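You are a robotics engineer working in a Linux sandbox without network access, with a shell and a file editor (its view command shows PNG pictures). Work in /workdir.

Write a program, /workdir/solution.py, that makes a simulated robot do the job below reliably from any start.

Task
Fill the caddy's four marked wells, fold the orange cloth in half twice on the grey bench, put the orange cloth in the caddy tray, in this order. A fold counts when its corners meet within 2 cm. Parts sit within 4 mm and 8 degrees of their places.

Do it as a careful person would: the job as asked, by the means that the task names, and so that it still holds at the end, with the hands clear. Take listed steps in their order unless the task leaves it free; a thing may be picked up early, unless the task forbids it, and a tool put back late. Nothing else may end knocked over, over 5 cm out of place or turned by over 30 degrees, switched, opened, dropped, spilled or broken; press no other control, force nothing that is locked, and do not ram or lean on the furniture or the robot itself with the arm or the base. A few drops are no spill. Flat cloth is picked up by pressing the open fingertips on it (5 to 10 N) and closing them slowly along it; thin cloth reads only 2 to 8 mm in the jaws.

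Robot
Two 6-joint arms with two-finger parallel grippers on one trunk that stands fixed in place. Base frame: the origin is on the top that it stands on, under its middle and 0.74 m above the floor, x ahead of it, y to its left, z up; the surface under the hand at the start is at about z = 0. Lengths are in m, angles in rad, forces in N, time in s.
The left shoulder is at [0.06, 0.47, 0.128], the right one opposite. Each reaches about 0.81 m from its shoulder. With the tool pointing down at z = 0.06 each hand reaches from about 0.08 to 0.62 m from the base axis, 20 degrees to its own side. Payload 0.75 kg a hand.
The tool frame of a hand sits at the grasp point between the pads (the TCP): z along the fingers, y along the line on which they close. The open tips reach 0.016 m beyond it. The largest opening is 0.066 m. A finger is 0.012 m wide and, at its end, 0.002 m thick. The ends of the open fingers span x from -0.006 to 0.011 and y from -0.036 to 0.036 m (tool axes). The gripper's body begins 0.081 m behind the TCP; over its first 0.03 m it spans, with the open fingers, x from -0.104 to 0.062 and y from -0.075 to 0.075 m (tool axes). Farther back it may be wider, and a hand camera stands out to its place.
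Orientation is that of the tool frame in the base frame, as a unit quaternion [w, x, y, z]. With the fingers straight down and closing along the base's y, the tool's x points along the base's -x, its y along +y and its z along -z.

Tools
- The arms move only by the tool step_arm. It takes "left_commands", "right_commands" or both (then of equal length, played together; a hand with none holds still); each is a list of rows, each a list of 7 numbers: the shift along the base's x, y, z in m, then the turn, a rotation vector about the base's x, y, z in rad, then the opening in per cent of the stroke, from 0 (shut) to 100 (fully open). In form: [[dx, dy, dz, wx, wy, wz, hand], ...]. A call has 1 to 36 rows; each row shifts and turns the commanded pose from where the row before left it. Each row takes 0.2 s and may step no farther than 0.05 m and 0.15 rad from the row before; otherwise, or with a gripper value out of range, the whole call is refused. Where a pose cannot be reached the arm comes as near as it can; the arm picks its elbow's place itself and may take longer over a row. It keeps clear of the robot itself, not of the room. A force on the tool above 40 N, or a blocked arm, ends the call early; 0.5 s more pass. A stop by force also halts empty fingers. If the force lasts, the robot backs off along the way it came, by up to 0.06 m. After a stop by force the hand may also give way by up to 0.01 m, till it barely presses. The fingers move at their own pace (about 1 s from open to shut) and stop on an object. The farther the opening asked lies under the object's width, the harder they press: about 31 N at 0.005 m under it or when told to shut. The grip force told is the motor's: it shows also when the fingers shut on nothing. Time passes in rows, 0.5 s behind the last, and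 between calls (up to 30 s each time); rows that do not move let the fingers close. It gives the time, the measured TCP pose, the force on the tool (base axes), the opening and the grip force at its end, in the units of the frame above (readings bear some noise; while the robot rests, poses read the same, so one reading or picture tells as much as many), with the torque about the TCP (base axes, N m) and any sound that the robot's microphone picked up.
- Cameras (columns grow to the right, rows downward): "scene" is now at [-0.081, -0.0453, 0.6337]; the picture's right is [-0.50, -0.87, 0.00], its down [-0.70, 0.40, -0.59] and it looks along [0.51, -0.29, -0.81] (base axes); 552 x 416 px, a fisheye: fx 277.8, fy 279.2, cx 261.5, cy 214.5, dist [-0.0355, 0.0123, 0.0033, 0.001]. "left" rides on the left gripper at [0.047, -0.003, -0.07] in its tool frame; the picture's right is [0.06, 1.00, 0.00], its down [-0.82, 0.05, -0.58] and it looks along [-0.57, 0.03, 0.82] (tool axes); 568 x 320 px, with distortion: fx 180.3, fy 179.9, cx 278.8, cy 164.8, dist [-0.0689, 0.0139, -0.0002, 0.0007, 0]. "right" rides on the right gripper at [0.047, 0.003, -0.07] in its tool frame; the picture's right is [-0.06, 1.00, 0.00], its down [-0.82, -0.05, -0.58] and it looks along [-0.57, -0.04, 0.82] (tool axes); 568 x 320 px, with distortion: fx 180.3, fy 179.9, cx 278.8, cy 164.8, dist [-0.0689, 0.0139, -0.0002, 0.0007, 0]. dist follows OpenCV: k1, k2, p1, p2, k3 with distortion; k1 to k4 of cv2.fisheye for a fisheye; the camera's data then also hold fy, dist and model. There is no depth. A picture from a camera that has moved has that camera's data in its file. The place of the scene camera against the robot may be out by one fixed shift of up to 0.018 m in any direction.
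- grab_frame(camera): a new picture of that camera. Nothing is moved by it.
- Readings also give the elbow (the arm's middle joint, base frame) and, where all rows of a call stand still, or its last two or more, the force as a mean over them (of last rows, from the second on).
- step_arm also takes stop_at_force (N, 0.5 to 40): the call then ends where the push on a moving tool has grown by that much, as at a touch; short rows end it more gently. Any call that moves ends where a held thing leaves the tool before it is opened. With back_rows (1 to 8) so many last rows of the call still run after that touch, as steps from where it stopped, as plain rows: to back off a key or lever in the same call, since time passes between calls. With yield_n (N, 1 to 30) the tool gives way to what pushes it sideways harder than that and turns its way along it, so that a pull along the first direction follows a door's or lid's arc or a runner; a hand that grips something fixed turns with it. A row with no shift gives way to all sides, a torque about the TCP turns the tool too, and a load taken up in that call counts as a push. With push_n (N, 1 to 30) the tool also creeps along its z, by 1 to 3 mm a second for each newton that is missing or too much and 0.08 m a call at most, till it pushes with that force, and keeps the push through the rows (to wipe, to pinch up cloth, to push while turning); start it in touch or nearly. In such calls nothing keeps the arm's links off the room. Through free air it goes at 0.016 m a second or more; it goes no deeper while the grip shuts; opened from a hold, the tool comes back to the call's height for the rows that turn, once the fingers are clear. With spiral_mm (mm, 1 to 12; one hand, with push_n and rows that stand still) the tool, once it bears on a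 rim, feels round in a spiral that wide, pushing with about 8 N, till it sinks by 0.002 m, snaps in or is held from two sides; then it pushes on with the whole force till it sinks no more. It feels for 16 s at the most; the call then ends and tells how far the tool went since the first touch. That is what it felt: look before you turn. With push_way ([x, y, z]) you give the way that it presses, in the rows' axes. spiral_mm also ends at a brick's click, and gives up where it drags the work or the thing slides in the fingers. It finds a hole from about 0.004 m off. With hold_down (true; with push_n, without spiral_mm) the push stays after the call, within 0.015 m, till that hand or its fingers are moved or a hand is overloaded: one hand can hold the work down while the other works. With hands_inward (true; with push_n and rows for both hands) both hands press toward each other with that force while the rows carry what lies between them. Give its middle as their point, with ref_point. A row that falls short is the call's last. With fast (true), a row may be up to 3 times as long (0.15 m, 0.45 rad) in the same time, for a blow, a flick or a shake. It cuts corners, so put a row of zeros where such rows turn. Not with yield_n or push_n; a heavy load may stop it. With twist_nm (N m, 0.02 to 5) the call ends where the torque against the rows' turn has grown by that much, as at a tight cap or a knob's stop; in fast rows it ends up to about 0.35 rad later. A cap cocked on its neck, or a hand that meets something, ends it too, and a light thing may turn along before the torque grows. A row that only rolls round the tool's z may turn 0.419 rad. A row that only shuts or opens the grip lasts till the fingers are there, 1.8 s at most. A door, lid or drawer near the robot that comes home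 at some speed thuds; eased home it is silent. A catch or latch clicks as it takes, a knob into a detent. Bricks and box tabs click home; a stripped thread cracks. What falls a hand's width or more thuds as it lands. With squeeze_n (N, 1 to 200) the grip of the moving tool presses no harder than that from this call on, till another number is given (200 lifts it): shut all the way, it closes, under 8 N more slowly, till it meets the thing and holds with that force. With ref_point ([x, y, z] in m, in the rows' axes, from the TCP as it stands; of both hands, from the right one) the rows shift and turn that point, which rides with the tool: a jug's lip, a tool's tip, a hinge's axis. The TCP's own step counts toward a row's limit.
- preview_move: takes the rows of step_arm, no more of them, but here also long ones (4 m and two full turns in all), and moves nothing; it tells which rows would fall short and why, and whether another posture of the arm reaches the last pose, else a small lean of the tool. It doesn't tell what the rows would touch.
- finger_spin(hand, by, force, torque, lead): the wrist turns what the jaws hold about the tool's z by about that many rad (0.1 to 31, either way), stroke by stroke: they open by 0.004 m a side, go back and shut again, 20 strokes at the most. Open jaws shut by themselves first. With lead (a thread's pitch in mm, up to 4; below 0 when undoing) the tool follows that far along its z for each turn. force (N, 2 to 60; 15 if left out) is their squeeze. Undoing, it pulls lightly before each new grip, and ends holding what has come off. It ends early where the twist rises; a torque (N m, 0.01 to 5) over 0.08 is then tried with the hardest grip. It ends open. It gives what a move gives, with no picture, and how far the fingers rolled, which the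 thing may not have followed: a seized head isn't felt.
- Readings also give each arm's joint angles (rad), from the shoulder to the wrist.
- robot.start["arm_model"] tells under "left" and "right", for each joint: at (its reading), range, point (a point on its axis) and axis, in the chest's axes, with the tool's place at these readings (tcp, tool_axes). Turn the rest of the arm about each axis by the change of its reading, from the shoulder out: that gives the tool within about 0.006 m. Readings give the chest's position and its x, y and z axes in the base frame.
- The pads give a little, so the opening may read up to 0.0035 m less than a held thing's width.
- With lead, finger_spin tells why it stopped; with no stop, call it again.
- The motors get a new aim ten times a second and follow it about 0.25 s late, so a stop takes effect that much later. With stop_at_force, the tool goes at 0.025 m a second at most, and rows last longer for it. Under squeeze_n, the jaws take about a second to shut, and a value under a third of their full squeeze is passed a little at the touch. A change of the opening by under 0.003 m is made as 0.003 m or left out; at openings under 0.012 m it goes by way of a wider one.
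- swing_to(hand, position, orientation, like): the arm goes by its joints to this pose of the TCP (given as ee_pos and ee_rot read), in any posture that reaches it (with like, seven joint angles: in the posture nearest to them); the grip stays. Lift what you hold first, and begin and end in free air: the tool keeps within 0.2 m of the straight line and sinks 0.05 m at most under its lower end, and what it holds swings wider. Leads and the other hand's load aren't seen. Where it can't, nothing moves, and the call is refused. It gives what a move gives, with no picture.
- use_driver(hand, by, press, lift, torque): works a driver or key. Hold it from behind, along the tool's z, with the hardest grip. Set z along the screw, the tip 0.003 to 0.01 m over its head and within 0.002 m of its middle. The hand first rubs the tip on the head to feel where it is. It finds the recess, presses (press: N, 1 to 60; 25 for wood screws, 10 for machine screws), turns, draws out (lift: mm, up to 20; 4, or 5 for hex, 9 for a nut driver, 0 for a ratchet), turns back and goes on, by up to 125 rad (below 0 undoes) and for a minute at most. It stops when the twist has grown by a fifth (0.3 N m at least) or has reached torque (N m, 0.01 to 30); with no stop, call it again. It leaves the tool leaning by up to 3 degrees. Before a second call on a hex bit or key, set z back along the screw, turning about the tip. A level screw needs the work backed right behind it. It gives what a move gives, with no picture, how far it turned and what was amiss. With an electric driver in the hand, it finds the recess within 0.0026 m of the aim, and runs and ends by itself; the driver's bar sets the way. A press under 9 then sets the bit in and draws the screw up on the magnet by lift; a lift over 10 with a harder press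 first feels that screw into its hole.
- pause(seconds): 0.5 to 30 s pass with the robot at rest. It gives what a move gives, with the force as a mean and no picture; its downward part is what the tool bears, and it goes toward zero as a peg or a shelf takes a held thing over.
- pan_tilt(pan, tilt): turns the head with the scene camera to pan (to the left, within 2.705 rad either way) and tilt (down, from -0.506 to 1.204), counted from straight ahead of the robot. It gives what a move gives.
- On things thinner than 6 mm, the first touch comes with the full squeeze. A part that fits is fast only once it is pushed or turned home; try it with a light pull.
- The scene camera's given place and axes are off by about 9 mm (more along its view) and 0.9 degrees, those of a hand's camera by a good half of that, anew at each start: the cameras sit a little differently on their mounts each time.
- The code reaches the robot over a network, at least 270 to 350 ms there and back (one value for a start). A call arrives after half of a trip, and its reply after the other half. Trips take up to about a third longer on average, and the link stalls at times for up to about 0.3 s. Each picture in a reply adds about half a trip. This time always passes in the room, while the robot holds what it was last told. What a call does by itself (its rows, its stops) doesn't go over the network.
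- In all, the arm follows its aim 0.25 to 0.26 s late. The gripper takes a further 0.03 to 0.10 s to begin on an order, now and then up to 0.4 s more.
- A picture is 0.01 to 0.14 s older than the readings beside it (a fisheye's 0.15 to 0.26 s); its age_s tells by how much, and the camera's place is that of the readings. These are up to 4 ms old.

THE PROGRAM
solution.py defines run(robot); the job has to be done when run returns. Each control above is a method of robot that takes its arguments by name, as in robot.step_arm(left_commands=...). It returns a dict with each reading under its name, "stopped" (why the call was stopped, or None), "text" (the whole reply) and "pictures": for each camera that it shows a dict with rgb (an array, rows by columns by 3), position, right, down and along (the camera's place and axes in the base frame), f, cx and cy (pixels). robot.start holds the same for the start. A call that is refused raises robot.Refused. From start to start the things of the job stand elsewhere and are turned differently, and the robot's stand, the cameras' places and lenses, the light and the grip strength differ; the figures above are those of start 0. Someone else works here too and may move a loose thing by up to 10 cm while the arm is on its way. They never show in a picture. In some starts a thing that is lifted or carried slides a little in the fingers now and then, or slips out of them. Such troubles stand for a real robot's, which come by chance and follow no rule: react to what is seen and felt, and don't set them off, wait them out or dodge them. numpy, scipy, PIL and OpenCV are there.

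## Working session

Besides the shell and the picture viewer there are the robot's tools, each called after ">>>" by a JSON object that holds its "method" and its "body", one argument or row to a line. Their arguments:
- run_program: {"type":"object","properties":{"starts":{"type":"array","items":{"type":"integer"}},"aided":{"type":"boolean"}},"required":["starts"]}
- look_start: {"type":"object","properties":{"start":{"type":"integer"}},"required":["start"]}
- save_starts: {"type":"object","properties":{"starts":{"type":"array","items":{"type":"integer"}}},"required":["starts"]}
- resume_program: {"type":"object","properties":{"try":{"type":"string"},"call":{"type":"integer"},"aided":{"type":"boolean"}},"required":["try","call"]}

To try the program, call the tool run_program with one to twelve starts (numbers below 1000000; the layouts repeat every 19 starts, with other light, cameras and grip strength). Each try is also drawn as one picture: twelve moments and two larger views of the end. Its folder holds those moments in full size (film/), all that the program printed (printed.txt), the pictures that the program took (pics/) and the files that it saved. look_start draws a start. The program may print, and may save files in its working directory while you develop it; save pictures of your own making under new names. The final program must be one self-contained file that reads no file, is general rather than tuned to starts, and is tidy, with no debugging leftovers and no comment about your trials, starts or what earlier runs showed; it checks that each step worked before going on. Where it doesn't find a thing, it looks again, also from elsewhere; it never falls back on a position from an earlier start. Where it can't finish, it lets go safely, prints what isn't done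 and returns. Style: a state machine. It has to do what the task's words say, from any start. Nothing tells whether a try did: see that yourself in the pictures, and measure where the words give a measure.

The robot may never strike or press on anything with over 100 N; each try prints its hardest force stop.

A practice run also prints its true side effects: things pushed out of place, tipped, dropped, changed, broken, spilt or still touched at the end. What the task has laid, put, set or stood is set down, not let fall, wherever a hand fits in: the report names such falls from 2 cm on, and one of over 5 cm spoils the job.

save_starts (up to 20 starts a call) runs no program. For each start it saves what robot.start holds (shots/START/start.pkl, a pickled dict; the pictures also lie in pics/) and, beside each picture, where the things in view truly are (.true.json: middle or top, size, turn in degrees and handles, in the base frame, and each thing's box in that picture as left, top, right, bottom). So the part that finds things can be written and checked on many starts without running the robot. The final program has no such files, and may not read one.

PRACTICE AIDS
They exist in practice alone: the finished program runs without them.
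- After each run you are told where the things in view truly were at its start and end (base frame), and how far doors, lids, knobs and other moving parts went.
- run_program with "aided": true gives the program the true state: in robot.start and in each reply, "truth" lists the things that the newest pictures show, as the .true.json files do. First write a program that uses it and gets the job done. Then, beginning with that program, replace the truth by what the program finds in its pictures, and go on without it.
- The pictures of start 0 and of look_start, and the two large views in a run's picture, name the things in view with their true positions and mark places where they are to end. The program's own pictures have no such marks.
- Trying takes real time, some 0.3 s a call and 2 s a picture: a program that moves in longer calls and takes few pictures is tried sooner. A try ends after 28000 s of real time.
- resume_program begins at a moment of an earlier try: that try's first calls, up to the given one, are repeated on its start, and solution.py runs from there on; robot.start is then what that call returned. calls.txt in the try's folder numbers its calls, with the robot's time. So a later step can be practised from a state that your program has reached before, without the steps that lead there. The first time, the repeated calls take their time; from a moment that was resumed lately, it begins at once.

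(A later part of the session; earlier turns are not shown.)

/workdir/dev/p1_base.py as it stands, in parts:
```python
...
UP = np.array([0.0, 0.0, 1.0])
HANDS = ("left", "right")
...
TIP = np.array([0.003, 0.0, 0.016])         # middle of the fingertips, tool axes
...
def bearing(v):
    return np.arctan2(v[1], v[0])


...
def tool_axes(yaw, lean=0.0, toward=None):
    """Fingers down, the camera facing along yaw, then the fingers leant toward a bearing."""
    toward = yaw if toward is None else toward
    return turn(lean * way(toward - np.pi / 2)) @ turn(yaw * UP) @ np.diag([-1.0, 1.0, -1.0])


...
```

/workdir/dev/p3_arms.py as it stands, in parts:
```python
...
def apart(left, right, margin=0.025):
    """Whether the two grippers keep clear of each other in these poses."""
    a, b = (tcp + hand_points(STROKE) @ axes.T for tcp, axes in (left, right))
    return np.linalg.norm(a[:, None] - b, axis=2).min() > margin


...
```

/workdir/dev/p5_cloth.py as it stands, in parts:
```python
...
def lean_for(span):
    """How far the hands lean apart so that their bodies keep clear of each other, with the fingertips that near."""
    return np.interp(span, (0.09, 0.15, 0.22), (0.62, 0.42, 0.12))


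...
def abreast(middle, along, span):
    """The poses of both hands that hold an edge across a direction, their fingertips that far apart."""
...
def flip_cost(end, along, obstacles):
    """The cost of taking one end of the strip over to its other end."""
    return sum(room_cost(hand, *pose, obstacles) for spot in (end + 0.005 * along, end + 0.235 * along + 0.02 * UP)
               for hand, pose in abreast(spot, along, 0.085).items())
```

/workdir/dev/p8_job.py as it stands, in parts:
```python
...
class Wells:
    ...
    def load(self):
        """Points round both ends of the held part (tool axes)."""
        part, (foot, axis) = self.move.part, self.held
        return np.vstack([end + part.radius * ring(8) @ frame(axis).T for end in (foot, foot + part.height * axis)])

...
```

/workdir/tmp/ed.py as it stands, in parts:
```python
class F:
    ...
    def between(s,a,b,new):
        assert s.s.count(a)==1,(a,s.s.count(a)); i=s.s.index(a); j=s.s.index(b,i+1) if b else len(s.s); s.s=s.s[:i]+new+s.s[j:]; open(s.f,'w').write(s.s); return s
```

View /workdir/tmp/a.png

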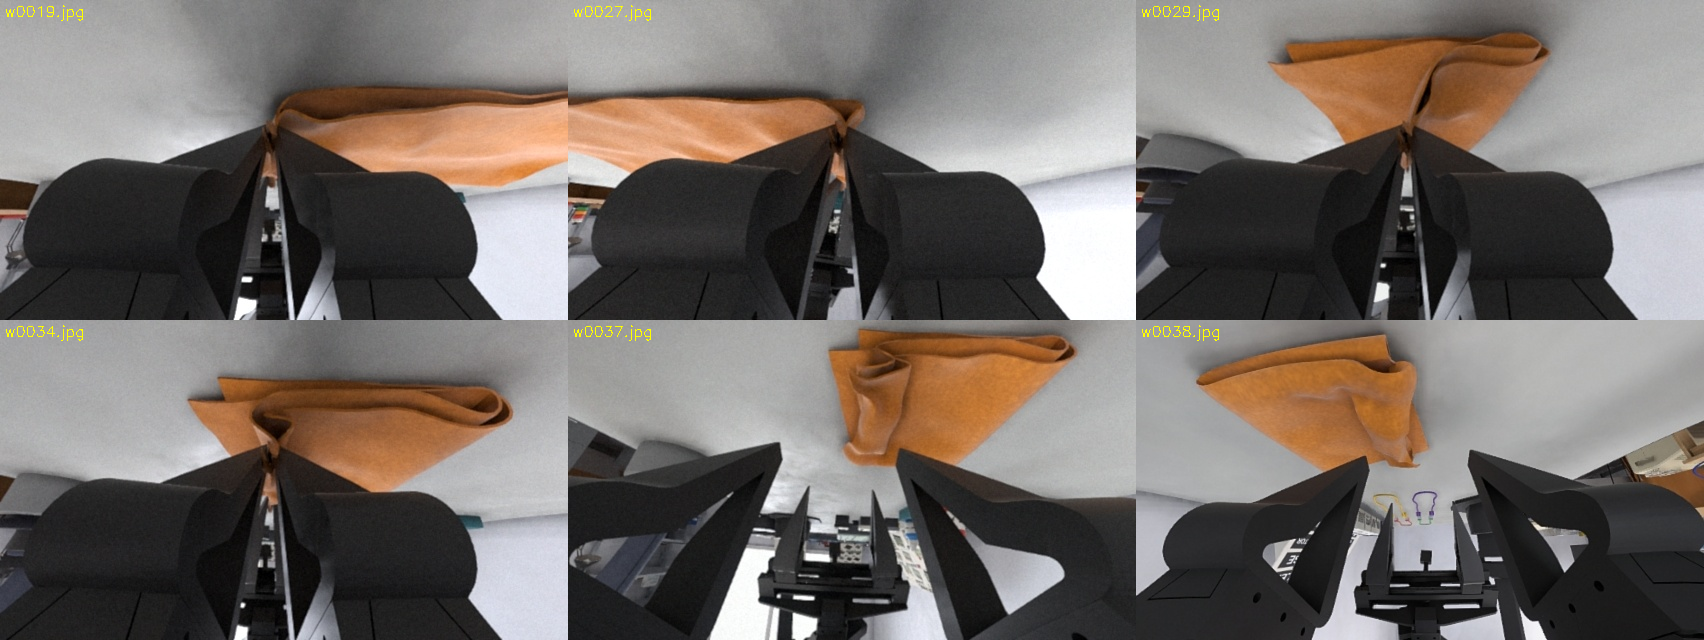

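```bash
cd /workdir; sed -n 200,424p dev/p8_job.py
```

```text
        return best[1] if best[0] > 0.4 else None

    def approach_part(self):
        """Looks at the part from above and from close by, and plans anew if it is not as it was planned for."""
        _, part, hand, axes, _, _ = self.move
        arms = self.arms
        if np.linalg.norm(arms.pose[other_hand(hand)][0] - PARK[other_hand(hand)][0]) > 0.04:
            self.park()
        arms.opening[hand] = STROKE
        for close in (False, True):
            last = self.parts[part]
            tcp = grasp_at(part, last, axes)
            if close:
                arms.move({hand: [(level(tcp, arms.pose[hand][0][2]), axes), (tcp + 0.04 * UP, axes)]}, 0.025, 1.0)
            else:
                self.travel(hand, (tcp + 0.095 * axes[:, 2] / axes[2, 2], axes))
            pose = self.see_part(arms.look(hand), part, close)
            if pose is None:
                self.misses.append((part, last.foot))
                return self.survey
            self.parts[part] = pose
            moved = np.linalg.norm(level(pose.foot - last.foot))
            if moved > (0.015 if close else 0.05) or pose.axis @ last.axis < 0.97:
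                arms.shift({hand: 0.06 * close * UP})
                return self.choose_part
        return self.grip_part

    def grip_part(self):
        _, part, hand, axes, _, _ = self.move
        arms, pose = self.arms, self.parts[part]
        if pose.axis[2] < 0.7:
            axes = turn(np.cross(axes[:, 1], unit(axes[:, 1] - pose.axis * (axes[:, 1] @ pose.axis)))) @ axes
        tcp = grasp_at(part, pose, axes)
        arms.opening[hand] = min(STROKE, part.width + 0.02)
        arms.move({hand: [(level(tcp, arms.pose[hand][0][2]), axes), (tcp, axes)]}, 0.015, 1.0)
        arms.settle({hand: tcp}, np.zeros(3), np.array([0.002, 0.002, 0.003]))
        tcp, axes = arms.pose[hand]
        self.held = Pose((pose.foot - tcp) @ axes * [1, 0, 1], unit(pose.axis @ axes * [1, 0, 1]))
        arms.grip({hand: part.width + 0.004})
        arms.grip({hand: 0.0})
        self.check_grip()
        return self.carry_part

    def check_grip(self):
        if self.arms.gap(self.move.hand) < 0.008:
            raise Setback(f"the {self.move.part.name} is not in the fingers")

    def see_held(self, view):
        """Measures how the part sits in the fingers, where it may have slid or turned; gives its pose."""
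        self.check_grip()
        part, (tcp, axes) = self.move.part, self.arms.pose[self.move.hand]
        last = Pose(tcp + axes @ self.held.foot, axes @ self.held.axis)
        up = (tcp - last.foot) @ last.axis
        free, view.free = view.free, view.free & ~self.caddy.mouth(view, part)
        best = (part.agreement(view, last) + 0.06, last)
        for slid, turned in SLIDES:
            if best[0] < 0.4 or slid == turned == 0:
                axis = turn(turned * axes[:, 1]) @ last.axis
                guess = Pose(last.foot + up * last.axis - (up + slid) * axis, axis)

                def prior(pose):
                    off = pose.foot - guess.foot + (up + slid) * (pose.axis - axis)
                    return np.r_[off @ axes / [0.004, 0.0015, 0.008], (pose.axis - axis) @ axes / [0.06, 0.04, 0.06]]

                share, pose = part.fit(view, guess, prior)
                best = max(best, (share - 2 * abs(slid) - 0.2 * abs(turned), pose), key=first)
        pose = best[1] if best[0] > 0.25 else last
        log("see_held", round(best[0], 2), (1000 * self.held.foot).round(1), "->", (1000 * (pose.foot - tcp) @ axes).round(1), np.degrees(pose.axis @ axes).round(1))  #D
        draw(view, part.edges(view, pose)[1])  #D
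        self.held = Pose((pose.foot - tcp) @ axes, pose.axis @ axes)
        view.free = free & ~part.cover(view, pose)
        return pose

    def holding_at(self, foot, axis, axes):
        """The tool pose near these axes that puts the held part's foot and axis there."""
        axes = turn(np.cross(axes @ self.held.axis, axis)) @ axes
        return foot - axes @ self.held.foot, axes

    def load(self):
        """Points round both ends of the held part (tool axes)."""
        part, (foot, axis) = self.move.part, self.held
        return np.vstack([end + part.radius * ring(8) @ frame(axis).T for end in (foot, foot + part.height * axis)])

    def carry_part(self):
        """Lifts the part, finds the caddy through the hand's camera and takes the part over its well."""
        _, part, hand, _, axes, goal = self.move
        arms = self.arms
        arms.shift({hand: 0.05 * UP}, 0.015)
        self.see_held(arms.look(hand))
        if np.linalg.norm(goal.foot - self.caddy.seat(part).foot) > 0.001:
            return self.stand_part
        seen, error = self.caddy_seen, self.caddy_error
        if error:
            self.place_caddy(Caddy(seen.at(error.origin), seen.axes @ error.axes))
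        lean = lean_of(self.holding_at(goal.foot, UP, axes)[1])
        if not error or self.tries[part] > 1:
            self.place_caddy(self.look_for_caddy(0.15, 0.04)[1][-1])
        self.see_caddy(*self.look_for_caddy(0.08, -0.01), 0.01)
        seat = self.caddy.seat(part)
        if np.linalg.norm(seat.foot - goal.foot) > 0.05:
            cost, axes = best_grasp(hand, part, seat, lean, self.obstacles(part))
            if not np.isfinite(cost):
                raise Setback("the well is out of reach")
        self.travel(hand, self.holding_at(seat.foot + 0.05 * seat.axis, seat.axis, axes), self.load(), part, 0.02)
        return self.align_part

    def look_for_caddy(self, height, back):
        """Takes the held part that high over its well and that far short of it; gives a picture and guesses."""
        _, part, hand, _, axes, _ = self.move
        tcp, axes = self.holding_at(self.caddy.seat(part).foot + height * UP, UP, axes)
        axes = turn(max(lean_of(axes) - 0.22, 0.0) * axes[:, 1]) @ axes
        tcp = tcp + back * unit(level(axes[:, 0])) 
        while np.linalg.norm(tcp - WRIST_TO_TCP * axes[:, 2] - SHOULDER[hand]) > 0.58:
            tcp = tcp - 0.01 * way(outward(hand, tcp))
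        self.travel(hand, (tcp, axes), self.load(), part, 0.03)
        view = self.arms.look(hand)
        self.see_held(view)
        score, found = Caddy.search(view, self.caddy.origin, self.caddy.yaw + np.arange(-0.6, 0.61, 0.05), 0.13)
        log("caddy search", score, found and found.origin - self.caddy.origin)  #D
        return view, [self.caddy] + [found] * (score > 0.04)

    def see_caddy(self, view, guesses, leeway):
        """Fits the caddy in a hand camera's picture, leaving out what the parts in its wells cover."""
        def fit(guess):
            view.free = ~np.any([~free] + [part.cover(view, guess.seat(part), 0.002) for part in self.seated], 0)
            return guess.fit(view, self.move.part.well, leeway)

        free = view.free
        count, caddy = max(map(fit, guesses), key=first)
        if count < 45 and leeway > 0.003:
            shifted = [Caddy(guess.origin + shift, guess.axes) for guess in guesses
                       for shift in np.vstack([0.007 * ring(6), 0.015 * ring(10)])]
            count, caddy = max((count + 3, caddy), *map(fit, shifted), key=first)
        log("see_caddy", count, caddy.at(Caddy.WELLS[self.move.part.well]), np.degrees(caddy.axes[:2, 2]).round(1))  #D
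        draw(view, view.project(caddy.at(caddy.edges(caddy.local(view.origin))[0])))  #D
        draw(view, caddy.match(view, 2)[1], colour=(0, 0, 255))  #D
        if count < 20 and leeway > 0.003:
            raise Setback("the wells cannot be made out")
        if count >= 10:
            self.place_caddy(caddy)

    def see_offset(self, leeway):
        """From one picture of both: the held part's foot and axis against the mouth of its well (caddy axes)."""
        view = self.arms.look(self.move.hand)
        pose = self.see_held(view)
        self.see_caddy(view, [self.caddy], leeway)
        miss, axis = self.caddy.local(pose.foot) - Caddy.WELLS[self.move.part.well], pose.axis @ self.caddy.axes
        log("OFFSET", (1000 * miss).round(1), np.degrees(axis[:2]).round(1))  #D
        return miss, np.linalg.norm(axis[:2])

    def align_part(self):
        """Brings the foot just over the well, upright."""
        part, hand, arms = self.move.part, self.move.hand, self.arms
        for look in range(6):
            miss, lean = self.see_offset(0.002 if look else 0.006)
            if look and np.linalg.norm(miss[:2]) < 0.0008 + 0.0002 * look and 0.001 < miss[2] < 0.009 and lean < 0.06:
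                break
            mouth, up = self.caddy.at(Caddy.WELLS[part.well]), self.caddy.axes[:, 2]
            if lean > 0.03 or np.linalg.norm(miss[:2]) > 0.008:
                arms.move({hand: [self.holding_at(mouth + 0.018 * up, up, arms.pose[hand][1])]}, 0.015, 1.0)
            arms.settle({hand: mouth + 0.005 * up}, self.held.foot, np.array([0.0006, 0.0006, 0.002]), run_up=True)
        return self.seat_part

    def seat_part(self):
        """Lowers the part into the well, every other time feeling for it, and lets go only when it is seen to be in."""
        part, hand, arms = self.move.part, self.move.hand, self.arms
        if self.tries[part] % 2:
            arms.shift({hand: -0.016 * UP}, 0.003)
        else:
            arms.press({hand: [0.0] * 3}, 6, spiral_mm=5)
            log("SPIRAL", arms.reply["text"][:300])  #D
        miss, _ = self.see_offset(0.002)
        if miss[2] > -0.004 or np.linalg.norm(miss[:2]) > 0.005:
            arms.shift({hand: 0.04 * UP}, 0.01)
            self.tries[part] += 1
            if self.tries[part] >= PART_TRIES:
                raise Setback(f"the {part.name} does not go into its well")
            return self.align_part
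        arms.shift({hand: -(Caddy.TOP - Caddy.FLOOR + miss[2] + 0.001) * UP}, 0.004)
        self.seated.add(part)
        self.parts[part] = self.caddy.seat(part)
        self.caddy_error = Caddy(self.caddy_seen.local(self.caddy.origin), self.caddy_seen.axes.T @ self.caddy.axes)
        return self.release_part

    def stand_part(self):
        """Sets the held part down on the bench."""
        _, part, hand, _, axes, goal = self.move
        self.travel(hand, self.holding_at(goal.foot + 0.035 * UP, goal.axis, axes), self.load(), part, 0.03)
        self.see_held(self.arms.look(hand))
        self.arms.move({hand: [self.holding_at(goal.foot + 0.012 * UP, goal.axis, axes)]}, 0.01, 1.0)
        self.arms.touch([hand], 3)
        self.parts[part] = goal
        return self.release_part

    def release_part(self):
        hand, arms = self.move.hand, self.arms
        self.held = None
        arms.grip({hand: self.move.part.width + 0.014}, 3)
        arms.shift({hand: 0.09 * UP}, 0.02)
        return self.survey

    # ------------------------------------------------------------ setbacks

    def recover(self):
        """Puts back a part that is still held, frees the hands and starts from a new look."""
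        arms = self.arms
        if self.held is not None:
            arms.grip({self.move.hand: 0.0})
        if self.held is not None and arms.gap(self.move.hand) > 0.008:
            if self.move.goal is self.parts[self.move.part]:
                return self.lower_part
            self.move = self.move._replace(place=self.move.pick, goal=self.parts[self.move.part])
            arms.shift({self.move.hand: 0.04 * UP}, 0.02)
            self.see_held(arms.look(self.move.hand))
            return self.stand_part
        self.held = None
        arms.grip({hand: max(arms.gap(hand), 0.045) for hand in HANDS})
        return self.survey

    def lower_part(self):
        """The last resort for a held part: straight down until it rests."""
        self.held = None
        self.arms.touch([self.move.hand], 3)
        return self.release_part
```

```bash
cd /workdir; grep -n "class Caddy" -A 105 dev/p2_vision.py; cat tmp/q.py
```

```text
229:class Caddy:
230-    """The caddy's pose. Its x runs along the wells, its y from the tray to the wells; the origin is on the bench."""
231-
232-    HALF_X, HALF_Y, BLOCK_Y, TOP, WALL, FLOOR = 0.1, 0.1225, 0.0675, 0.028, 0.021, 0.004
233-    WELLS = np.array([[x, 0.0984, 0.028] for x in (-0.0742, -0.0252, 0.0209, 0.0731)])
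234-    RADII = (0.0179, 0.0124, 0.0150, 0.0194)
235-    TRAY = np.array([0.0, -0.0275, 0.004])
236-
237-    def __init__(self, origin, axes):
238-        self.origin, self.axes, self.yaw = origin, axes, bearing(axes[:, 0])
239-
240-    def at(self, local):
241-        return self.origin + np.asarray(local) @ self.axes.T
242-
243-    def local(self, points):
244-        return (points - self.origin) @ self.axes
245-
246-    def seat(self, part):
247-        """The pose of a part that stands in its well."""
248-        return Pose(self.at(level(self.WELLS[part.well], self.FLOOR)), self.axes[:, 2])
249-
250-    def mouth(self, view, part):
251-        """The pixels that show the inside of a part's well."""
252-        pixels = view.project(self.at(self.WELLS[part.well] + (self.RADII[part.well] + 0.003) * ring(16)))
253-        cover = np.zeros((view.height, view.width), np.uint8)
254-        return cv2.fillConvexPoly(cover, np.int32(hull(pixels.clip(-2000, 2000))), 1) > 0
255-
256-    def outline(self, z=0.0, margin=0.0):
257-        return self.at([[x * (self.HALF_X + margin), y * (self.HALF_Y + margin), z]
258-                        for x, y in ((-1, -1), (1, -1), (1, 1), (-1, 1))])
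259-
260-    @classmethod
261-    def search(cls, view, middle, yaws, spread):
262-        """Matches the teal outline and the dark wells from above; gives the fit (1 at best) and the caddy."""
263-        teal = view.mask("teal") & view.free
264-        if teal.sum() < 300:
265-            return 0.0, None
266-        wide, tight = Plan(middle, 0.18 + spread, 0.003, cls.TOP), Plan(middle, 0.18, 0.003, cls.TOP)
267-        body = wide.lay(view, 1.0 * teal - (view.mask("white") & view.free))
268-        dark = wide.lay(view, teal & (view.val < 0.6 * np.percentile(view.val[teal], 70)))
269-        best = (0.0, None)
270-        for yaw in yaws:
271-            guess = cls(level(middle), turn(yaw * UP))
272-            corners = np.vstack([guess.outline(), guess.outline(cls.TOP)])
273-            shape = tight.fill(hull(view.origin + (corners - view.origin) * (
274-                (cls.TOP - view.origin[2]) / (corners[:, 2:] - view.origin[2]))))
275-            wells = sum(tight.fill(guess.at(c + r * ring(20))) for c, r in zip(cls.WELLS, cls.RADII))
276-            score = (cv2.matchTemplate(body, np.float32(shape), cv2.TM_CCORR)
277-                     + 3 * cv2.matchTemplate(dark, np.float32(wells - 0.05 * shape), cv2.TM_CCORR))
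278-            _, top, _, cell = cv2.minMaxLoc(score / (shape.sum() + 3 * wells.sum()))
279-            if top > best[0]:
280-                best = (top, cls(level(wide.place(np.array(cell) + tight.size // 2)), guess.axes))
281-        return best
282-
283-    def edges(self, eye):
284-        """Points on the top edges (own axes), the way that leads off each, and what is seen beyond it."""
285-        around = ring(36)
286-        points = [c + r * around for c, r in zip(self.WELLS, self.RADII)]
287-        away, beyond = [-around] * 4, ["well"] * 4 * len(around)
288-        x, y, block = self.HALF_X, self.HALF_Y, self.BLOCK_Y
289-        sides = [([-x, y], [x, y], self.TOP, 40), ([x, -y - 0.001], [-x, -y - 0.001], self.WALL, 14),
290-                 ([-x, block], [-x, y], self.TOP, 12), ([x, y], [x, block], self.TOP, 12),
291-                 ([-x, -y], [-x, 0.05], self.WALL, 14), ([x, 0.05], [x, -y], self.WALL, 14)]
292-        for a, b, z, count in sides:
293-            a, b = level(a, z), level(b, z)
294-            out = np.cross(UP, unit(b - a))
295-            if (eye - a) @ out < 0 or z == self.TOP:
296-                points.append(a + (b - a) * np.linspace(0.06, 0.94, count)[:, None])
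297-                away.append(np.tile(out, (count, 1)))
298-                beyond += ["bench" if (eye - a) @ out < 0 else "side"] * count
299-        return np.vstack(points), np.vstack(away), np.array(beyond)
300-
301-    def match(self, view, reach):
302-        points, away, beyond = self.edges(self.local(view.origin))
303-        pixels, normals = view.normals(self.at(points), np.cross(UP, away) @ self.axes.T, away @ self.axes.T)
304-        teal, found, good = view.mask("teal", 0.7), pixels.copy(), np.zeros(len(points), bool)
305-        for kind, signal, least, behind, step in (("well", view.rgb[..., 1], 0.05, view.val < 0.6, 1.0),
306-                                                  ("bench", -view.rgb[..., 0], 0.1, view.mask("white"), 4.0),
307-                                                  ("side", view.rgb, 0.05, teal, 2.5)):
308-            these = beyond == kind
309-            if these.any():
310-                found[these], fall = view.snap(signal, pixels[these], normals[these], reach)
311-                good[these] = (fall > least) & view.holds(behind, found[these] + step * normals[these])
312-        good &= view.holds(teal, found - 2.5 * normals) & view.inside(pixels, 3)
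313-        good &= view.holds(view.free, pixels) & view.holds(view.free, found + normals)
314-        return points[good], found[good], normals[good]
315-
316-    def fit(self, view, well, leeway):
317-        """Fits the edges, the given well being off by about leeway; gives the number that agree, and the caddy."""
318-        caddy, pivot = self, self.WELLS[well]
319-        for reach in (10, 7, 5, 3, 2) if leeway > 0.003 else (5, 3, 2):
320-            points, found, normals = caddy.match(view, reach)
321-            if len(points) < 8:
322-                return 0, self
323-
324-            def moved(x):
325-                axes = turn(x[3:]) @ caddy.axes
326-                return Caddy(caddy.at(pivot) + x[:3] - axes @ pivot, axes)
327-
328-            def misses(x):
329-                return ((view.project(moved(x).at(points)) - found) * normals).sum(1)
330-
331-            def prior(x):
332-                other = moved(x)
333-                return np.r_[other.at(pivot) - self.at(pivot), 0.2 * turn_between(self.axes, other.axes)] / leeway
334-
import sys,re,glob
pre=sys.argv[1]; starts=sys.argv[2:] or sorted(int(d.split('start')[-1]) for d in glob.glob(f'/workdir/runs/{pre}_start*'))
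for s in starts:
    out=[]
    for l in open(f'/workdir/runs/{pre}_start{s}/log.txt'):
        l=re.sub(r'np\.float64|array','',l.strip()); l=re.sub(r'\s+',' ',l); n,_,r=l.partition(' ')
        if r.startswith('AREA'): out.append(f'{n} A{r.split()[1]}')
        elif r.startswith('DRAG'): out.append('drag'+('F' if '[0.62' in r[-25:] else 'N'))
        elif r.startswith('SETBACK'): out.append(f'{n}!!'+r[8:58])
        elif r.startswith('PINCH'): out.append(f'{n} PINCH'+r.split()[1])
        elif r.startswith('BARE'): out.append('bare'+r.split()[1][:4])
        elif r.startswith('LOWER'): out.append('low'+r.split()[1]+'/'+','.join(re.findall(r'\(\((\d\.\d+)\)',r)))
        elif r.startswith('TURN'): out.append('turn'+r.split()[1]+r.split()[2][0])
        elif r.startswith('CARRY'): out.append(f'{n} CARRY')
        elif re.match('T (FOLD|END)',r): out.append(f'{n} **'+r.split()[1]+r.split('meet')[1].replace(' ',''))
        elif r.startswith('== STATE spread'): out.append('spread')
        elif r.startswith('T survey') and 'meet []' not in r and len(out)>1 and out[-2][:4]=='turn': out.append(r.split('meet')[1].replace(' ',''))
    print(f'--{s}:',' '.join(out))
```

```bash
cd /workdir; python tmp/q.py 039
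```

```text
--0: #109 A0.26 dragF #123 A0.66 dragN #137 A0.55 dragF #150 A0.87 #161 PINCH227 low277/0.9,0.8 #173 **FOLD1[18,27] #176 A0.53 turn-91[ #185 A0.51 [18,27] #198 PINCH94 bare0.02 low138/0.88,0.5 #208 **FOLD2[21,21,23,35,35,36] #211 A0.28 dragN #225 A0.29 #237 PINCH86 spread #250 A0.29 dragF #264 A0.29 #280 PINCH91 spread #292 A0.32 dragF #306 A0.31 dragN #317 A0.34 #328 PINCH190 spread #340 A0.36 dragF #354 A0.84 #365 PINCH230 spread #387 A0.87 #398 PINCH207 low260/0.11,0.45 #411 **FOLD1[13,23] #414 A0.49 turn-90[ #423 A0.49 [14,27] #435 PINCH70 bare0.08 low108/0.27,0.72 #448 **FOLD2[16,24,25,29,36,44] #451 A0.27 turn96[ #460 A0.28 [15,22,24,30,34,46] #460 CARRY #476 **END[21,29,30,31,51,59]
--1: #108 A0.3 dragF #122 A0.43 dragN #136 A0.55 dragF #150 A0.59 #161 PINCH103 spread #173 A0.72 #184 PINCH237 low273/0.8,0.93 #196 **FOLD1[8,25] #199 A0.49 turn-87[ #208 A0.49 [9,25] #220 PINCH80 bare0.26 #221!!a layer of the cloth has stayed behind #231 A0.48 #243 PINCH69 bare0.0 low127/0.9,0.51 #253 **FOLD2[4,20,34,37,46,49] #256 A0.28 turn85[ #265 A0.29 [4,20,33,36,44,47] #265 CARRY #281 **END[8,18,23,25,38,44]
--2: #112 A0.32 dragF #126 A0.33 dragN #140 A0.61 #152 PINCH234 #152!!the cloth is not in the fingers #158 A0.6 #170 PINCH229 low249/0.75,0.21 low277/0.77,0.59 #187 **FOLD1[10,15] #190 A0.56 turn-91[ #199 A0.54 [11,15] #211 PINCH81 bare0.0 low118/0.93,0.51 #221 **FOLD2[14,22,23,31,37,40] #224 A0.28 turn91[ #233 A0.29 [14,21,22,31,39,41] #233 CARRY #250 **END[13,19,20,33,35,44]
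--3: #182 A0.3 dragF #196 A0.6 dragN #210 A1.03 #221 PINCH241 low273/0.95,0.86 #232 **FOLD1[10,14] #235 A0.52 turn-94[ #244 A0.5 [9,14] #256 PINCH73 bare0.0 low144/0.96,0.61 #268 **FOLD2[5,16,17,18,25,29] #271 A0.27 turn99[ #280 A0.27 [5,15,17,19,27,31] #280 CARRY #296 **END[8,18,22,24,36,44]
--4: #164 A0.31 dragF #178 A0.52 dragN #192 A0.75 dragF #206 A0.81 #218 PINCH182 spread #230 A0.96 dragF #244 A0.97 #255 PINCH190 spread #267 A0.97 #273!!the cloth's corner is not where it was #277 A0.97 #280!!the cloth's corner is not where it was #284 A0.97 #295 PINCH197 low273/0.67,0.18 #309 **FOLD1[47,52] #312 A0.5 turn-90[ #321 A0.49 [48,50] #332 PINCH229 spread #355 A0.51 #366 PINCH210 low263/0.68,0.84 #379 **FOLD1[60,66] #382 A0.35 dragF #395 A0.72 #407 PINCH221 low275/0.78,0.16 #419 **FOLD1[36,46] #422 A0.5 #433 PINCH222 low263/0.75,0.58 #445 **FOLD1[46,58] #448 A0.35 #459 PINCH224 low275/0.85,0.78 #471 **FOLD1[21,34] #474 A0.45 turn-92[ #483 A0.47 [19,34] #495 PINCH62 bare0.09 low107/0.48,0.78 #508 **FOLD2[23,24,42,44,51,64] #511 A0.29 dragN #524 A0.28 #536 PINCH89 spread #548 A0.25 dragF #562 A0.26 dragN
--5: #137 A0.29 dragF #151 A0.72 dragN #165 A0.59 dragF #179 A0.75 dragN #193 A0.67 #204 PINCH179 spread #217 A0.82 #228 PINCH230 low270/0.89,0.76 #239 **FOLD1[7,10] #242 A0.52 turn-90[ #251 A0.51 [6,8] #263 PINCH76 bare0.0 low140/0.78,0.58 #273 **FOLD2[5,19,21,22,22,22] #276 A0.27 turn77[ #285 A0.29 [6,19,22,22,22,23] #285 CARRY #301 **END[8,15,18,24,30,37]
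--6: #122 A0.28 dragF #136 A0.53 dragN #150 A0.49 dragF #163 A0.7 #174 PINCH230 low281/0.94,0.85 #185 **FOLD1[10,14] #188 A0.49 turn-89[ #197 A0.48 [11,12] turn-6[ #206 A0.48 [11,12] #218 PINCH85 bare0.0 low135/0.9,0.64 #228 **FOLD2[9,17,24,25,25,29] #231 A0.26 turn81[ #240 A0.27 [8,16,23,24,24,29] #240 CARRY #257 **END[13,13,15,20,25,26]
--8: #165 A0.29 dragF #179 A0.79 dragN #193 A0.69 #205 PINCH224 low279/0.84,0.81 #217 **FOLD1[8,14] #220 A0.51 turn-92[ #229 A0.49 [8,14] #241 PINCH77 bare0.0 low144/0.25,0.69 #251 **FOLD2[14,25,27,28,29,33] #254 A0.27 turn78[ #263 A0.27 [14,21,29,29,34,36] #263 CARRY #279 **END[15,16,26,32,38,38]
--12: #161 A0.29 dragF #169!!stopped in row 4 (left hand): the force on the too #173 A0.29 dragN #187 A0.28 dragF #201 A0.69 dragN #215 A0.6 #226 PINCH225 low284/0.87,0.74 #239 **FOLD1[23,28] #242 A0.6 #254 PINCH232 spread #274 A0.62 #285 PINCH211 low245/0.32,0.8 low245/0.27,0.81 spread #307 A0.64 #319 PINCH227 low241/0.43,0.69 spread #341 A0.61 #352 PINCH213 #359!!the cloth is not in the fingers spread #370 A0.63 #381 PINCH214 spread #404 A1.04 #415 PINCH216 spread #437 A1.05 #448 PINCH230 #448!!the cloth is not in the fingers #454 A0.92 #466 PINCH227 spread #489 A0.98 #500 PINCH211 low288/0.87,0.88 #513 **FOLD1[17,25]
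--14: #198 A0.3 dragF #206!!stopped in row 4 (left hand): the force on the too #210 A0.3 dragN #224 A0.36 dragF #238 A0.69 #250 PINCH103 spread #262 A0.54 #273 PINCH192 spread #296 A0.6 dragF #310 A0.63 dragN #324 A0.58 #336 PINCH180 spread #349 A0.63 dragF #363 A0.77 dragN #374 A0.86 dragF #384 A0.85 dragN #398 A0.77 #412 PINCH173 spread #425 A0.81 #436 PINCH218 low246/0.77,0.22 #449 **FOLD1[11,28] #452 A0.38 #463 PINCH197 low269/0.78,0.53 #477 **FOLD1[43,45] #480 A0.32 #490 PINCH221 low248/0.35,0.05 #502 **FOLD1[] #505 A0.39 dragF
--15: #130 A0.33 dragF #144 A0.6 dragN #158 A0.93 #170 PINCH231 low257/0.94,0.16 low261/0.95,0.17 #188 **FOLD1[6,30] #191 A0.53 turn-92[ #200 A0.51 [7,30] #212 PINCH77 bare0.0 #216!!the cloth's corner is not where it was #226 A0.5 #238 PINCH66 bare0.0 #242!!the cloth's corner is not where it was #252 A0.49 #264 PINCH224 low254/0.49,0.72 low259/0.64,0.73 #280 **FOLD1[18,26] #283 A0.31 #295 PINCH241 spread #318 A0.54 #329 PINCH206 low273/0.6,0.34 #340 **FOLD1[34] #343 A0.41 dragF #354 A0.42 #368 PINCH183 spread #380 A0.46 #391 PINCH200 low222/0.09,0.52 low223/0.08,0.53 spread #413 A0.47 #424 PINCH206 low251/0.35,0.81 #440 **FOLD1[55] #443 A0.4 dragF #454 A0.41 dragN
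--17: #212 A0.29 dragF #226 A0.37 dragN #240 A0.56 #252 PINCH223 low253/0.81,0.31 low261/0.85,0.51 #268 **FOLD1[1,14] #271 A0.5 turn-100[ #280 A0.5 [1,13] turn-2[ #290 A0.5 [2,10] turn-4[ #300 A0.5 [1,12] #312 PINCH75 bare0.0 low144/0.82,0.78 #322 **FOLD2[1,22,58,58,61,61] #325 A0.22 dragF #339 A0.21 dragN #350 A0.21 #362 PINCH85 spread #374 A0.28 dragF #388 A0.49 dragN #402 A0.5 #414 PINCH216 low280/0.8,0.79 #427 **FOLD1[25,32] #430 A0.24 #441 PINCH221 low266/0.7,0.06 #452 **FOLD1[37,64] #455 A0.34 #466 PINCH218 low271/0.73,0.27 #477 **FOLD1[34,56] #480 A0.36 #491 PINCH212 low257/0.38,0.48 #504 **FOLD1[28,49] #507 A0.29 dragN #520 A0.29 #532 PINCH191 spread
```

```bash
cd /workdir; for s in 12 14; do grep -B9 -A2 -m1 "STOP stopped in row 4" runs/039_start$s/log.txt | cut -c1-200; echo; done; python - <<'E'
import pickle,numpy as np
np.set_printoptions(precision=4,suppress=True,linewidth=200)
for s,n in ((12,169),(14,206),(3,190)):
    f=open(f'/workdir/runs/039_start{s}/data.pkl','rb')
    while True:
        try: d=pickle.load(f)
        except EOFError: break
        if n-1<=d['n']<=n+1 and d['name']=='step_arm':
            r=d['r']; print(s,d['n'],{k:(np.array(v)[:2] if 'comm' in k else v) for k,v in d['k'].items()}, r['left_ee_pos'], r['left_wrist_force'], r['left_joint angles'], r['stopped'])
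E
```

```text
#161 == STATE judge_open 326.3 air duster
#161 == STATE drag_cloth 326.3 air duster
#161 DRAG 0.42 [0.5324 0.2647 0.    ] [0.62  0.165 0.   ]
#162    move left [0.5497 0.2517 0.116 ] lag [-3.6  0.9 -1.2] [ 0.1 -0.2  0.1] F [-14.8, 6.2, -3.5] 0.0659 0.0
#164    move left [0.5172 0.2634 0.066 ] lag [-0.6  0.6 -7.9] [ 0.7  1.3 -0.2] F [14.3, -7.3, -1.0] 0.0032 0.1
#165    move left [0.5172 0.2634 0.025 ] lag [ 1.4 -1.1 13.2] [-0.3 -1.  -0. ] F [3.5, -1.0, 3.4] 0.0032 0.0
#166    grip left 0.0032 0.1 [0.5191 0.2618 0.0293] [1.7, -0.4, 5.3]
#167    grip left 0.0032 0.1 [0.5185 0.2622 0.0173] [-0.9, -0.4, 3.3]
#168    grip left 0.0032 0.1 [0.519  0.2619 0.0144] [0.6, 0.7, 14.1]
#169 STOP stopped in row 4 (left hand): the force on the tool passed its limit at 40 N (the readings are from after the stop); the commanded pose is now the measured one
#169 SETBACK stopped in row 4 (left hand): the force on the tool passed its limit at 40 N (the readings are from after the stop); the commanded pose is now the measured one
#169 == STATE free_cloth 341.8 air duster

#198 == STATE judge_open 423.1 air duster
#198 == STATE drag_cloth 423.1 air duster
#198 DRAG 0.09 [0.5164 0.2504 0.    ] [0.62 0.13 0.  ]
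#199    move left [0.5331 0.2368 0.116 ] lag [-0.  -0.7  2.4] [ 0.3 -0.2 -0.1] F [-13.3, 6.3, -2.7] 0.0659 0.0
#201    move left [0.5021 0.255  0.066 ] lag [ -0.1   0.5 -11.4] [ 0.6  1.3 -0.1] F [12.8, -7.0, -1.8] 0.0051 0.1
#202    move left [0.5021 0.255  0.025 ] lag [0.3 0.3 9.3] [-0.5 -1.  -0.2] F [6.0, -2.9, 0.9] 0.0051 0.1
#203    grip left 0.0051 0.0 [0.5023 0.2552 0.028 ] [2.2, -1.2, 3.3]
#204    grip left 0.0051 0.1 [0.5036 0.2547 0.0174] [1.2, -0.4, 4.1]
#205    grip left 0.0051 0.1 [0.5032 0.2546 0.0168] [3.5, -1.5, 11.2]
#206 STOP stopped in row 4 (left hand): the force on the tool passed its limit at 40 N (the readings are from after the stop); the commanded pose is now the measured one
#206 SETBACK stopped in row 4 (left hand): the force on the tool passed its limit at 40 N (the readings are from after the stop); the commanded pose is now the measured one
#206 == STATE free_cloth 438.5 air duster

12 168 {'left_commands': array([[0.    , 0.    , 0.    , 0.    , 0.    , 0.    , 6.0606],
       [0.    , 0.    , 0.    , 0.    , 0.    , 0.    , 6.0606]]), 'push_n': 5, 'push_way': [0, 0, -1]} [0.519, 0.2619, 0.0144] [0.6, 0.7, 14.1] [0.426, 0.627, 0.0, 1.363, 0.0, 1.124, 0.012] None
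12 169 {'left_commands': array([[ 0.0101, -0.0097,  0.    , -0.0127, -0.0234,  0.    ,  6.0606],
       [ 0.0101, -0.0097,  0.    , -0.0127, -0.0234,  0.    ,  6.0606]]), 'push_n': 5, 'push_way': [0, 0, -1]} [0.5343, 0.2502, 0.0145] [8.8, -4.3, 1.2] [0.431, 0.667, 0.0, 1.29, 0.007, 1.124, 0.031] stopped in row 4 (left hand): the force on the tool passed its limit at 40 N (the readings are from after the stop); the commanded pose is now the measured one
12 170 {'left_commands': array([[0.    , 0.    , 0.02  , 0.    , 0.    , 0.    , 6.0606],
       [0.    , 0.    , 0.02  , 0.    , 0.    , 0.    , 6.0606]]), 'right_commands': array([[ 0.    ,  0.    ,  0.02  ,  0.    ,  0.    ,  0.    , 76.3636],
       [ 0.    ,  0.    ,  0.02  ,  0.    ,  0.    ,  0.    , 76.3636]])} [0.5307, 0.2525, 0.0624] [1.4, -1.8, -5.8] [0.431, 0.616, 0.0, 1.211, 0.003, 1.283, 0.03] None
14 205 {'left_commands': array([[0.    , 0.    , 0.    , 0.    , 0.    , 0.    , 6.0606],
       [0.    , 0.    , 0.    , 0.    , 0.    , 0.    , 6.0606]]), 'push_n': 5, 'push_way': [0, 0, -1]} [0.5032, 0.2546, 0.0168] [3.5, -1.5, 11.2] [0.452, 0.585, 0.0, 1.431, 0.0, 1.093, 0.0] None
14 206 {'left_commands': array([[ 0.0097, -0.0104,  0.    , -0.0161, -0.0266,  0.    ,  6.0606],
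       [ 0.0097, -0.0104,  0.    , -0.0161, -0.0266,  0.    ,  6.0606]]), 'push_n': 5, 'push_way': [0, 0, -1]} [0.5118, 0.2483, 0.0171] [6.8, -4.6, 1.2] [0.456, 0.606, 0.0, 1.391, 0.002, 1.094, 0.0] stopped in row 4 (left hand): the force on the tool passed its limit at 40 N (the readings are from after the stop); the commanded pose is now the measured one
14 207 {'left_commands': array([[0.    , 0.    , 0.02  , 0.    , 0.    , 0.    , 6.0606],
       [0.    , 0.    , 0.02  , 0.    , 0.    , 0.    , 6.0606]]), 'right_commands': array([[ 0.    ,  0.    ,  0.02  ,  0.    ,  0.    ,  0.    , 76.3636],
       [ 0.    ,  0.    ,  0.02  ,  0.    ,  0.    ,  0.    , 76.3636]])} [0.5082, 0.2517, 0.0651] [2.5, -1.3, -5.7] [0.452, 0.55, 0.0, 1.318, 0.002, 1.253, -0.003] None
3 189 {'left_commands': array([[0.    , 0.    , 0.    , 0.    , 0.    , 0.    , 6.0606],
       [0.    , 0.    , 0.    , 0.    , 0.    , 0.    , 6.0606]]), 'push_n': 5, 'push_way': [0, 0, -1]} [0.3908, 0.1992, 0.0254] [2.2, -0.3, 4.0] [0.682, 0.386, 0.0, 1.742, 0.01, 0.99, 0.024] None
3 190 {'left_commands': array([[0.    , 0.    , 0.    , 0.    , 0.    , 0.    , 6.0606],
       [0.    , 0.    , 0.    , 0.    , 0.    , 0.    , 6.0606]]), 'push_n': 5, 'push_way': [0, 0, -1]} [0.3915, 0.1986, 0.0184] [0.4, -0.8, 7.6] [0.682, 0.398, 0.0, 1.751, 0.01, 0.963, 0.024] None
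3 191 {'left_commands': array([[0.    , 0.    , 0.    , 0.    , 0.    , 0.    , 6.0606],
       [0.    , 0.    , 0.    , 0.    , 0.    , 0.    , 6.0606]]), 'push_n': 5, 'push_way': [0, 0, -1]} [0.3914, 0.1987, 0.0182] [1.4, -1.6, 8.4] [0.682, 0.398, 0.0, 1.751, 0.012, 0.963, 0.024] None
```

```bash
cd /workdir; for s in 0 1 2 3 5 6 8 17; do echo "-- $s"; awk '/T FOLD1/{print; exit} /PINCH|targets|tips|CURLED|T down|T before|T peeled/{print}' runs/039_start$s/log.txt | tail -8 | sed 's/np.float64//g; s/array//g; s/  */ /g; s/\([0-9]\.[0-9]\{4\}\)[0-9]*/\1/g' | cut -c1-150; done
```

```text
-- 0
#156 T before 0.88 0.024 [247 -40 2] [ 476 -107 4] [630 22 1] [405 182 1] meet []
#161 T peeled 0.71 0.046 [293 -71 17] [ 479 -106 4] [624 34 1] [439 146 35] meet []
#161 PINCH 227 {'left': (0.0253), 'right': (0.0246)}
#166 targets [([0.2905, 0.1851, 0. ]), ([ 0.2893, -0.0914, 0. ])] 0.2220
#169 T down 0.5 0.034 [319 -82 14] [285 -87 1] [276 186 3] [317 166 23] meet [36, 49]
#169 tips [([0.3195, 0.1569, 0.0132]), ([ 0.3197, -0.0646, 0.014 ])] [0.0025, 0.0022]
#169 CURLED False
#173 T FOLD1 0.51 0.016 [300 -84 5] [282 -87 1] [276 186 3] [301 175 4] meet [18, 27]
-- 1
#179 T before 0.68 0.03 [218 154 2] [173 18 1] [416 -84 1] [437 177 1] meet []
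#184 T peeled 0.57 0.04 [204 166 2] [188 61 12] [442 -41 23] [450 177 1] meet []
#184 PINCH 237 {'left': (0.0224), 'right': (0.0118)}
#189 targets [([0.305 , 0.2286, 0. ]), ([ 0.3018, -0.0442, 0. ])] 0.2376
#192 T down 0.46 0.031 [297 227 2] [319 230 4] [333 -36 8] [305 -44 3] meet [22, 29]
#192 tips [([0.3352, 0.2057, 0.0137]), ([ 0.3334, -0.0315, 0.0149])] [0.0026, 0.0026]
#192 CURLED False
#196 T FOLD1 0.46 0.028 [290 228 4] [315 230 3] [281 -39 3] [274 -44 1] meet [8, 25]
-- 2
#164 T before 0.54 0.042 [389 -30 2] [363 81 2] [342 128 30] [131 58 1] meet [58]
#170 T peeled 0.4 0.044 [387 16 10] [367 94 2] [346 142 28] [156 107 24] meet [58]
#170 PINCH 229 {'left': (0.0171), 'right': (0.0194)}
#180 targets [([0.2779, 0.1947, 0. ]), ([ 0.2976, -0.0818, 0. ])] 0.2354
#183 T down 0.5 0.03 [313 -68 9] [297 -79 1] [278 193 6] [308 186 13] meet [21, 31]
#183 tips [([0.3087, 0.1781, 0.0133]), ([ 0.3262, -0.0576, 0.015 ])] [0.0016, 0.002]
#183 CURLED False
#187 T FOLD1 0.51 0.019 [297 -80 4] [287 -80 1] [280 194 5] [290 182 3] meet [10, 15]
-- 3
#216 T before 1.0 0.006 [304 285 1] [137 67 5] [ 355 -103 1] [520 116 1] meet []
#221 T peeled 0.83 0.049 [286 281 1] [186 93 49] [383 -61 26] [509 121 1] meet []
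#221 PINCH 241 {'left': (0.0250), 'right': (0.0141)}
#226 targets [([0.275 , 0.2536, 0. ]), ([ 0.2967, -0.019 , 0. ])] 0.2328
#228 T down 0.51 0.037 [278 258 1] [306 232 37] [325 -1 8] [302 -15 1] meet [27, 52]
#228 tips [([0.3075, 0.2285, 0.0136]), ([ 0.3254, -0.0011, 0.0177])] [0.0018, 0.0022]
#228 CURLED False
#232 T FOLD1 0.51 0.015 [278 258 1] [280 251 8] [315 -8 3] [302 -15 1] meet [10, 14]
-- 5
#223 T before 0.81 0.029 [149 -57 3] [388 -59 14] [458 114 1] [201 213 3] meet []
#228 T peeled 0.66 0.046 [196 -69 20] [391 -58 9] [449 137 1] [248 197 46] meet []
#228 PINCH 230 {'left': (0.0269), 'right': (0.0248)}
#233 targets [([0.2657, 0.2405, 0. ]), ([ 0.2643, -0.0294, 0. ])] 0.2181
#235 T down 0.48 0.037 [290 -20 10] [274 -31 1] [266 242 7] [295 228 37] meet [21, 44]
#235 tips [([0.2962, 0.2133, 0.0151]), ([ 0.2941, -0.0043, 0.0151])] [0.002, 0.0023]
#235 CURLED False
#239 T FOLD1 0.49 0.016 [276 -25 4] [269 -32 1] [267 242 7] [270 235 7] meet [7, 10]
-- 6
#169 T before 0.7 0.029 [339 24 1] [534 33 1] [576 92 23] [429 281 1] meet []
#174 T peeled 0.53 0.048 [387 7 24] [534 34 1] [567 103 20] [471 253 33] meet []
#174 PINCH 230 {'left': (0.0241), 'right': (0.0257)}
#179 targets [([0.2982, 0.267 , 0. ]), ([ 0.2954, -0.0143, 0. ])] 0.2221
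#181 T down 0.49 0.034 [323 0 17] [292 -9 1] [289 264 3] [325 245 20] meet [36, 44]
#181 tips [([0.3274, 0.236 , 0.0141]), ([0.3255, 0.0162, 0.0146])] [0.0031, 0.0025]
#181 CURLED False
#185 T FOLD1 0.49 0.016 [304 -6 8] [292 -10 1] [289 264 2] [296 256 3] meet [10, 14]
-- 8
#199 T before 0.7 0.034 [120 63 1] [257 -22 2] [455 -44 1] [337 205 1] meet []
#205 T peeled 0.59 0.046 [141 22 18] [257 -23 3] [456 -33 1] [362 159 32] meet []
#205 PINCH 224 {'left': (0.0216), 'right': (0.0200)}
#210 targets [([0.2758, 0.2483, 0. ]), ([ 0.2903, -0.0301, 0. ])] 0.2303
#213 T down 0.48 0.032 [308 -17 16] [288 -27 1] [275 243 5] [305 238 16] meet [26, 32]
#213 tips [([0.3072, 0.2245, 0.0127]), ([ 0.3193, -0.0044, 0.0164])] [0.0023, 0.0019]
#213 CURLED False
#217 T FOLD1 0.49 0.017 [295 -22 3] [288 -27 1] [275 243 5] [289 240 3] meet [8, 14]
-- 17
#246 T before 0.55 0.036 [130 58 1] [287 75 1] [340 64 6] [302 268 1] meet [54]
#252 T peeled 0.41 0.054 [168 26 22] [287 74 1] [340 64 7] [338 232 54] meet [54]
#252 PINCH 223 {'left': (0.0225), 'right': (0.0253)}
#262 targets [([0.26 , 0.2818, 0. ]), ([0.3012, 0.0242, 0. ])] 0.2201
#264 T down 0.49 0.039 [326 34 24] [309 23 1] [263 288 6] [289 287 39] meet [30, 42]
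#264 tips [([0.2926, 0.2681, 0.0141]), ([0.3277, 0.0491, 0.0128])] [0.0018, 0.0023]
#264 CURLED False
#268 T FOLD1 0.5 0.019 [303 25 13] [310 21 1] [262 288 5] [263 287 6] meet [1, 14]
```

```bash
cd /workdir; cp -r dev dev_039; python - <<'E'
exec(open('/workdir/tmp/ed.py').read())
f=F('p5')
f.between("def abreast(", "def flip_cost(", '''def abreast(middle, along, span):
    """The poses of both hands that hold an edge across a direction, their fingertips that far apart."""
    left, poses = np.cross(UP, along) * np.sign(along[0]), {}
    for hand, outside in zip(HANDS, (left, -left)):
        axes = tool_axes(bearing(-outside), lean_for(span))
        poses[hand] = (middle + span / 2 * outside - axes @ TIP, axes)
    return poses


''')
E
cat tmp/ed.py; tail -22 dev/p5_cloth.py
```

```text
class F:
    def __init__(s,n): s.f='/workdir/dev/'+[x for x in __import__('os').listdir('/workdir/dev') if x.startswith(n) and x.endswith('.py')][0]; s.s=open(s.f).read()
    def rep(s,a,b):
        assert s.s.count(a)==1,(a,s.s.count(a)); s.s=s.s.replace(a,b); open(s.f,'w').write(s.s); return s
    def between(s,a,b,new):
        assert s.s.count(a)==1,(a,s.s.count(a)); i=s.s.index(a); j=s.s.index(b,i+1) if b else len(s.s); s.s=s.s[:i]+new+s.s[j:]; open(s.f,'w').write(s.s); return s
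    pairs = [(left.cost + right.cost, left, right) for a, b in ((edge.left, edge.right), (edge.right, edge.left))
             if unit(a.tip - b.tip)[1] > -0.15
             for left, right in product(pinches("left", a, b, obstacles), pinches("right", b, a, obstacles))]
    for cost, *plans in sorted(pairs, key=first):
        if cost < 6 and apart(*map(pinch_at, plans)):
            return dict(zip(HANDS, plans))
    return None


def abreast(middle, along, span):
    """The poses of both hands that hold an edge across a direction, their fingertips that far apart."""
    left, poses = np.cross(UP, along) * np.sign(along[0]), {}
    for hand, outside in zip(HANDS, (left, -left)):
        axes = tool_axes(bearing(-outside), lean_for(span))
        poses[hand] = (middle + span / 2 * outside - axes @ TIP, axes)
    return poses


def flip_cost(end, along, obstacles):
    """The cost of taking one end of the strip over to its other end."""
    return sum(room_cost(hand, *pose, obstacles) for spot in (end + 0.005 * along, end + 0.235 * along + 0.02 * UP)
               for hand, pose in abreast(spot, along, 0.085).items())
```

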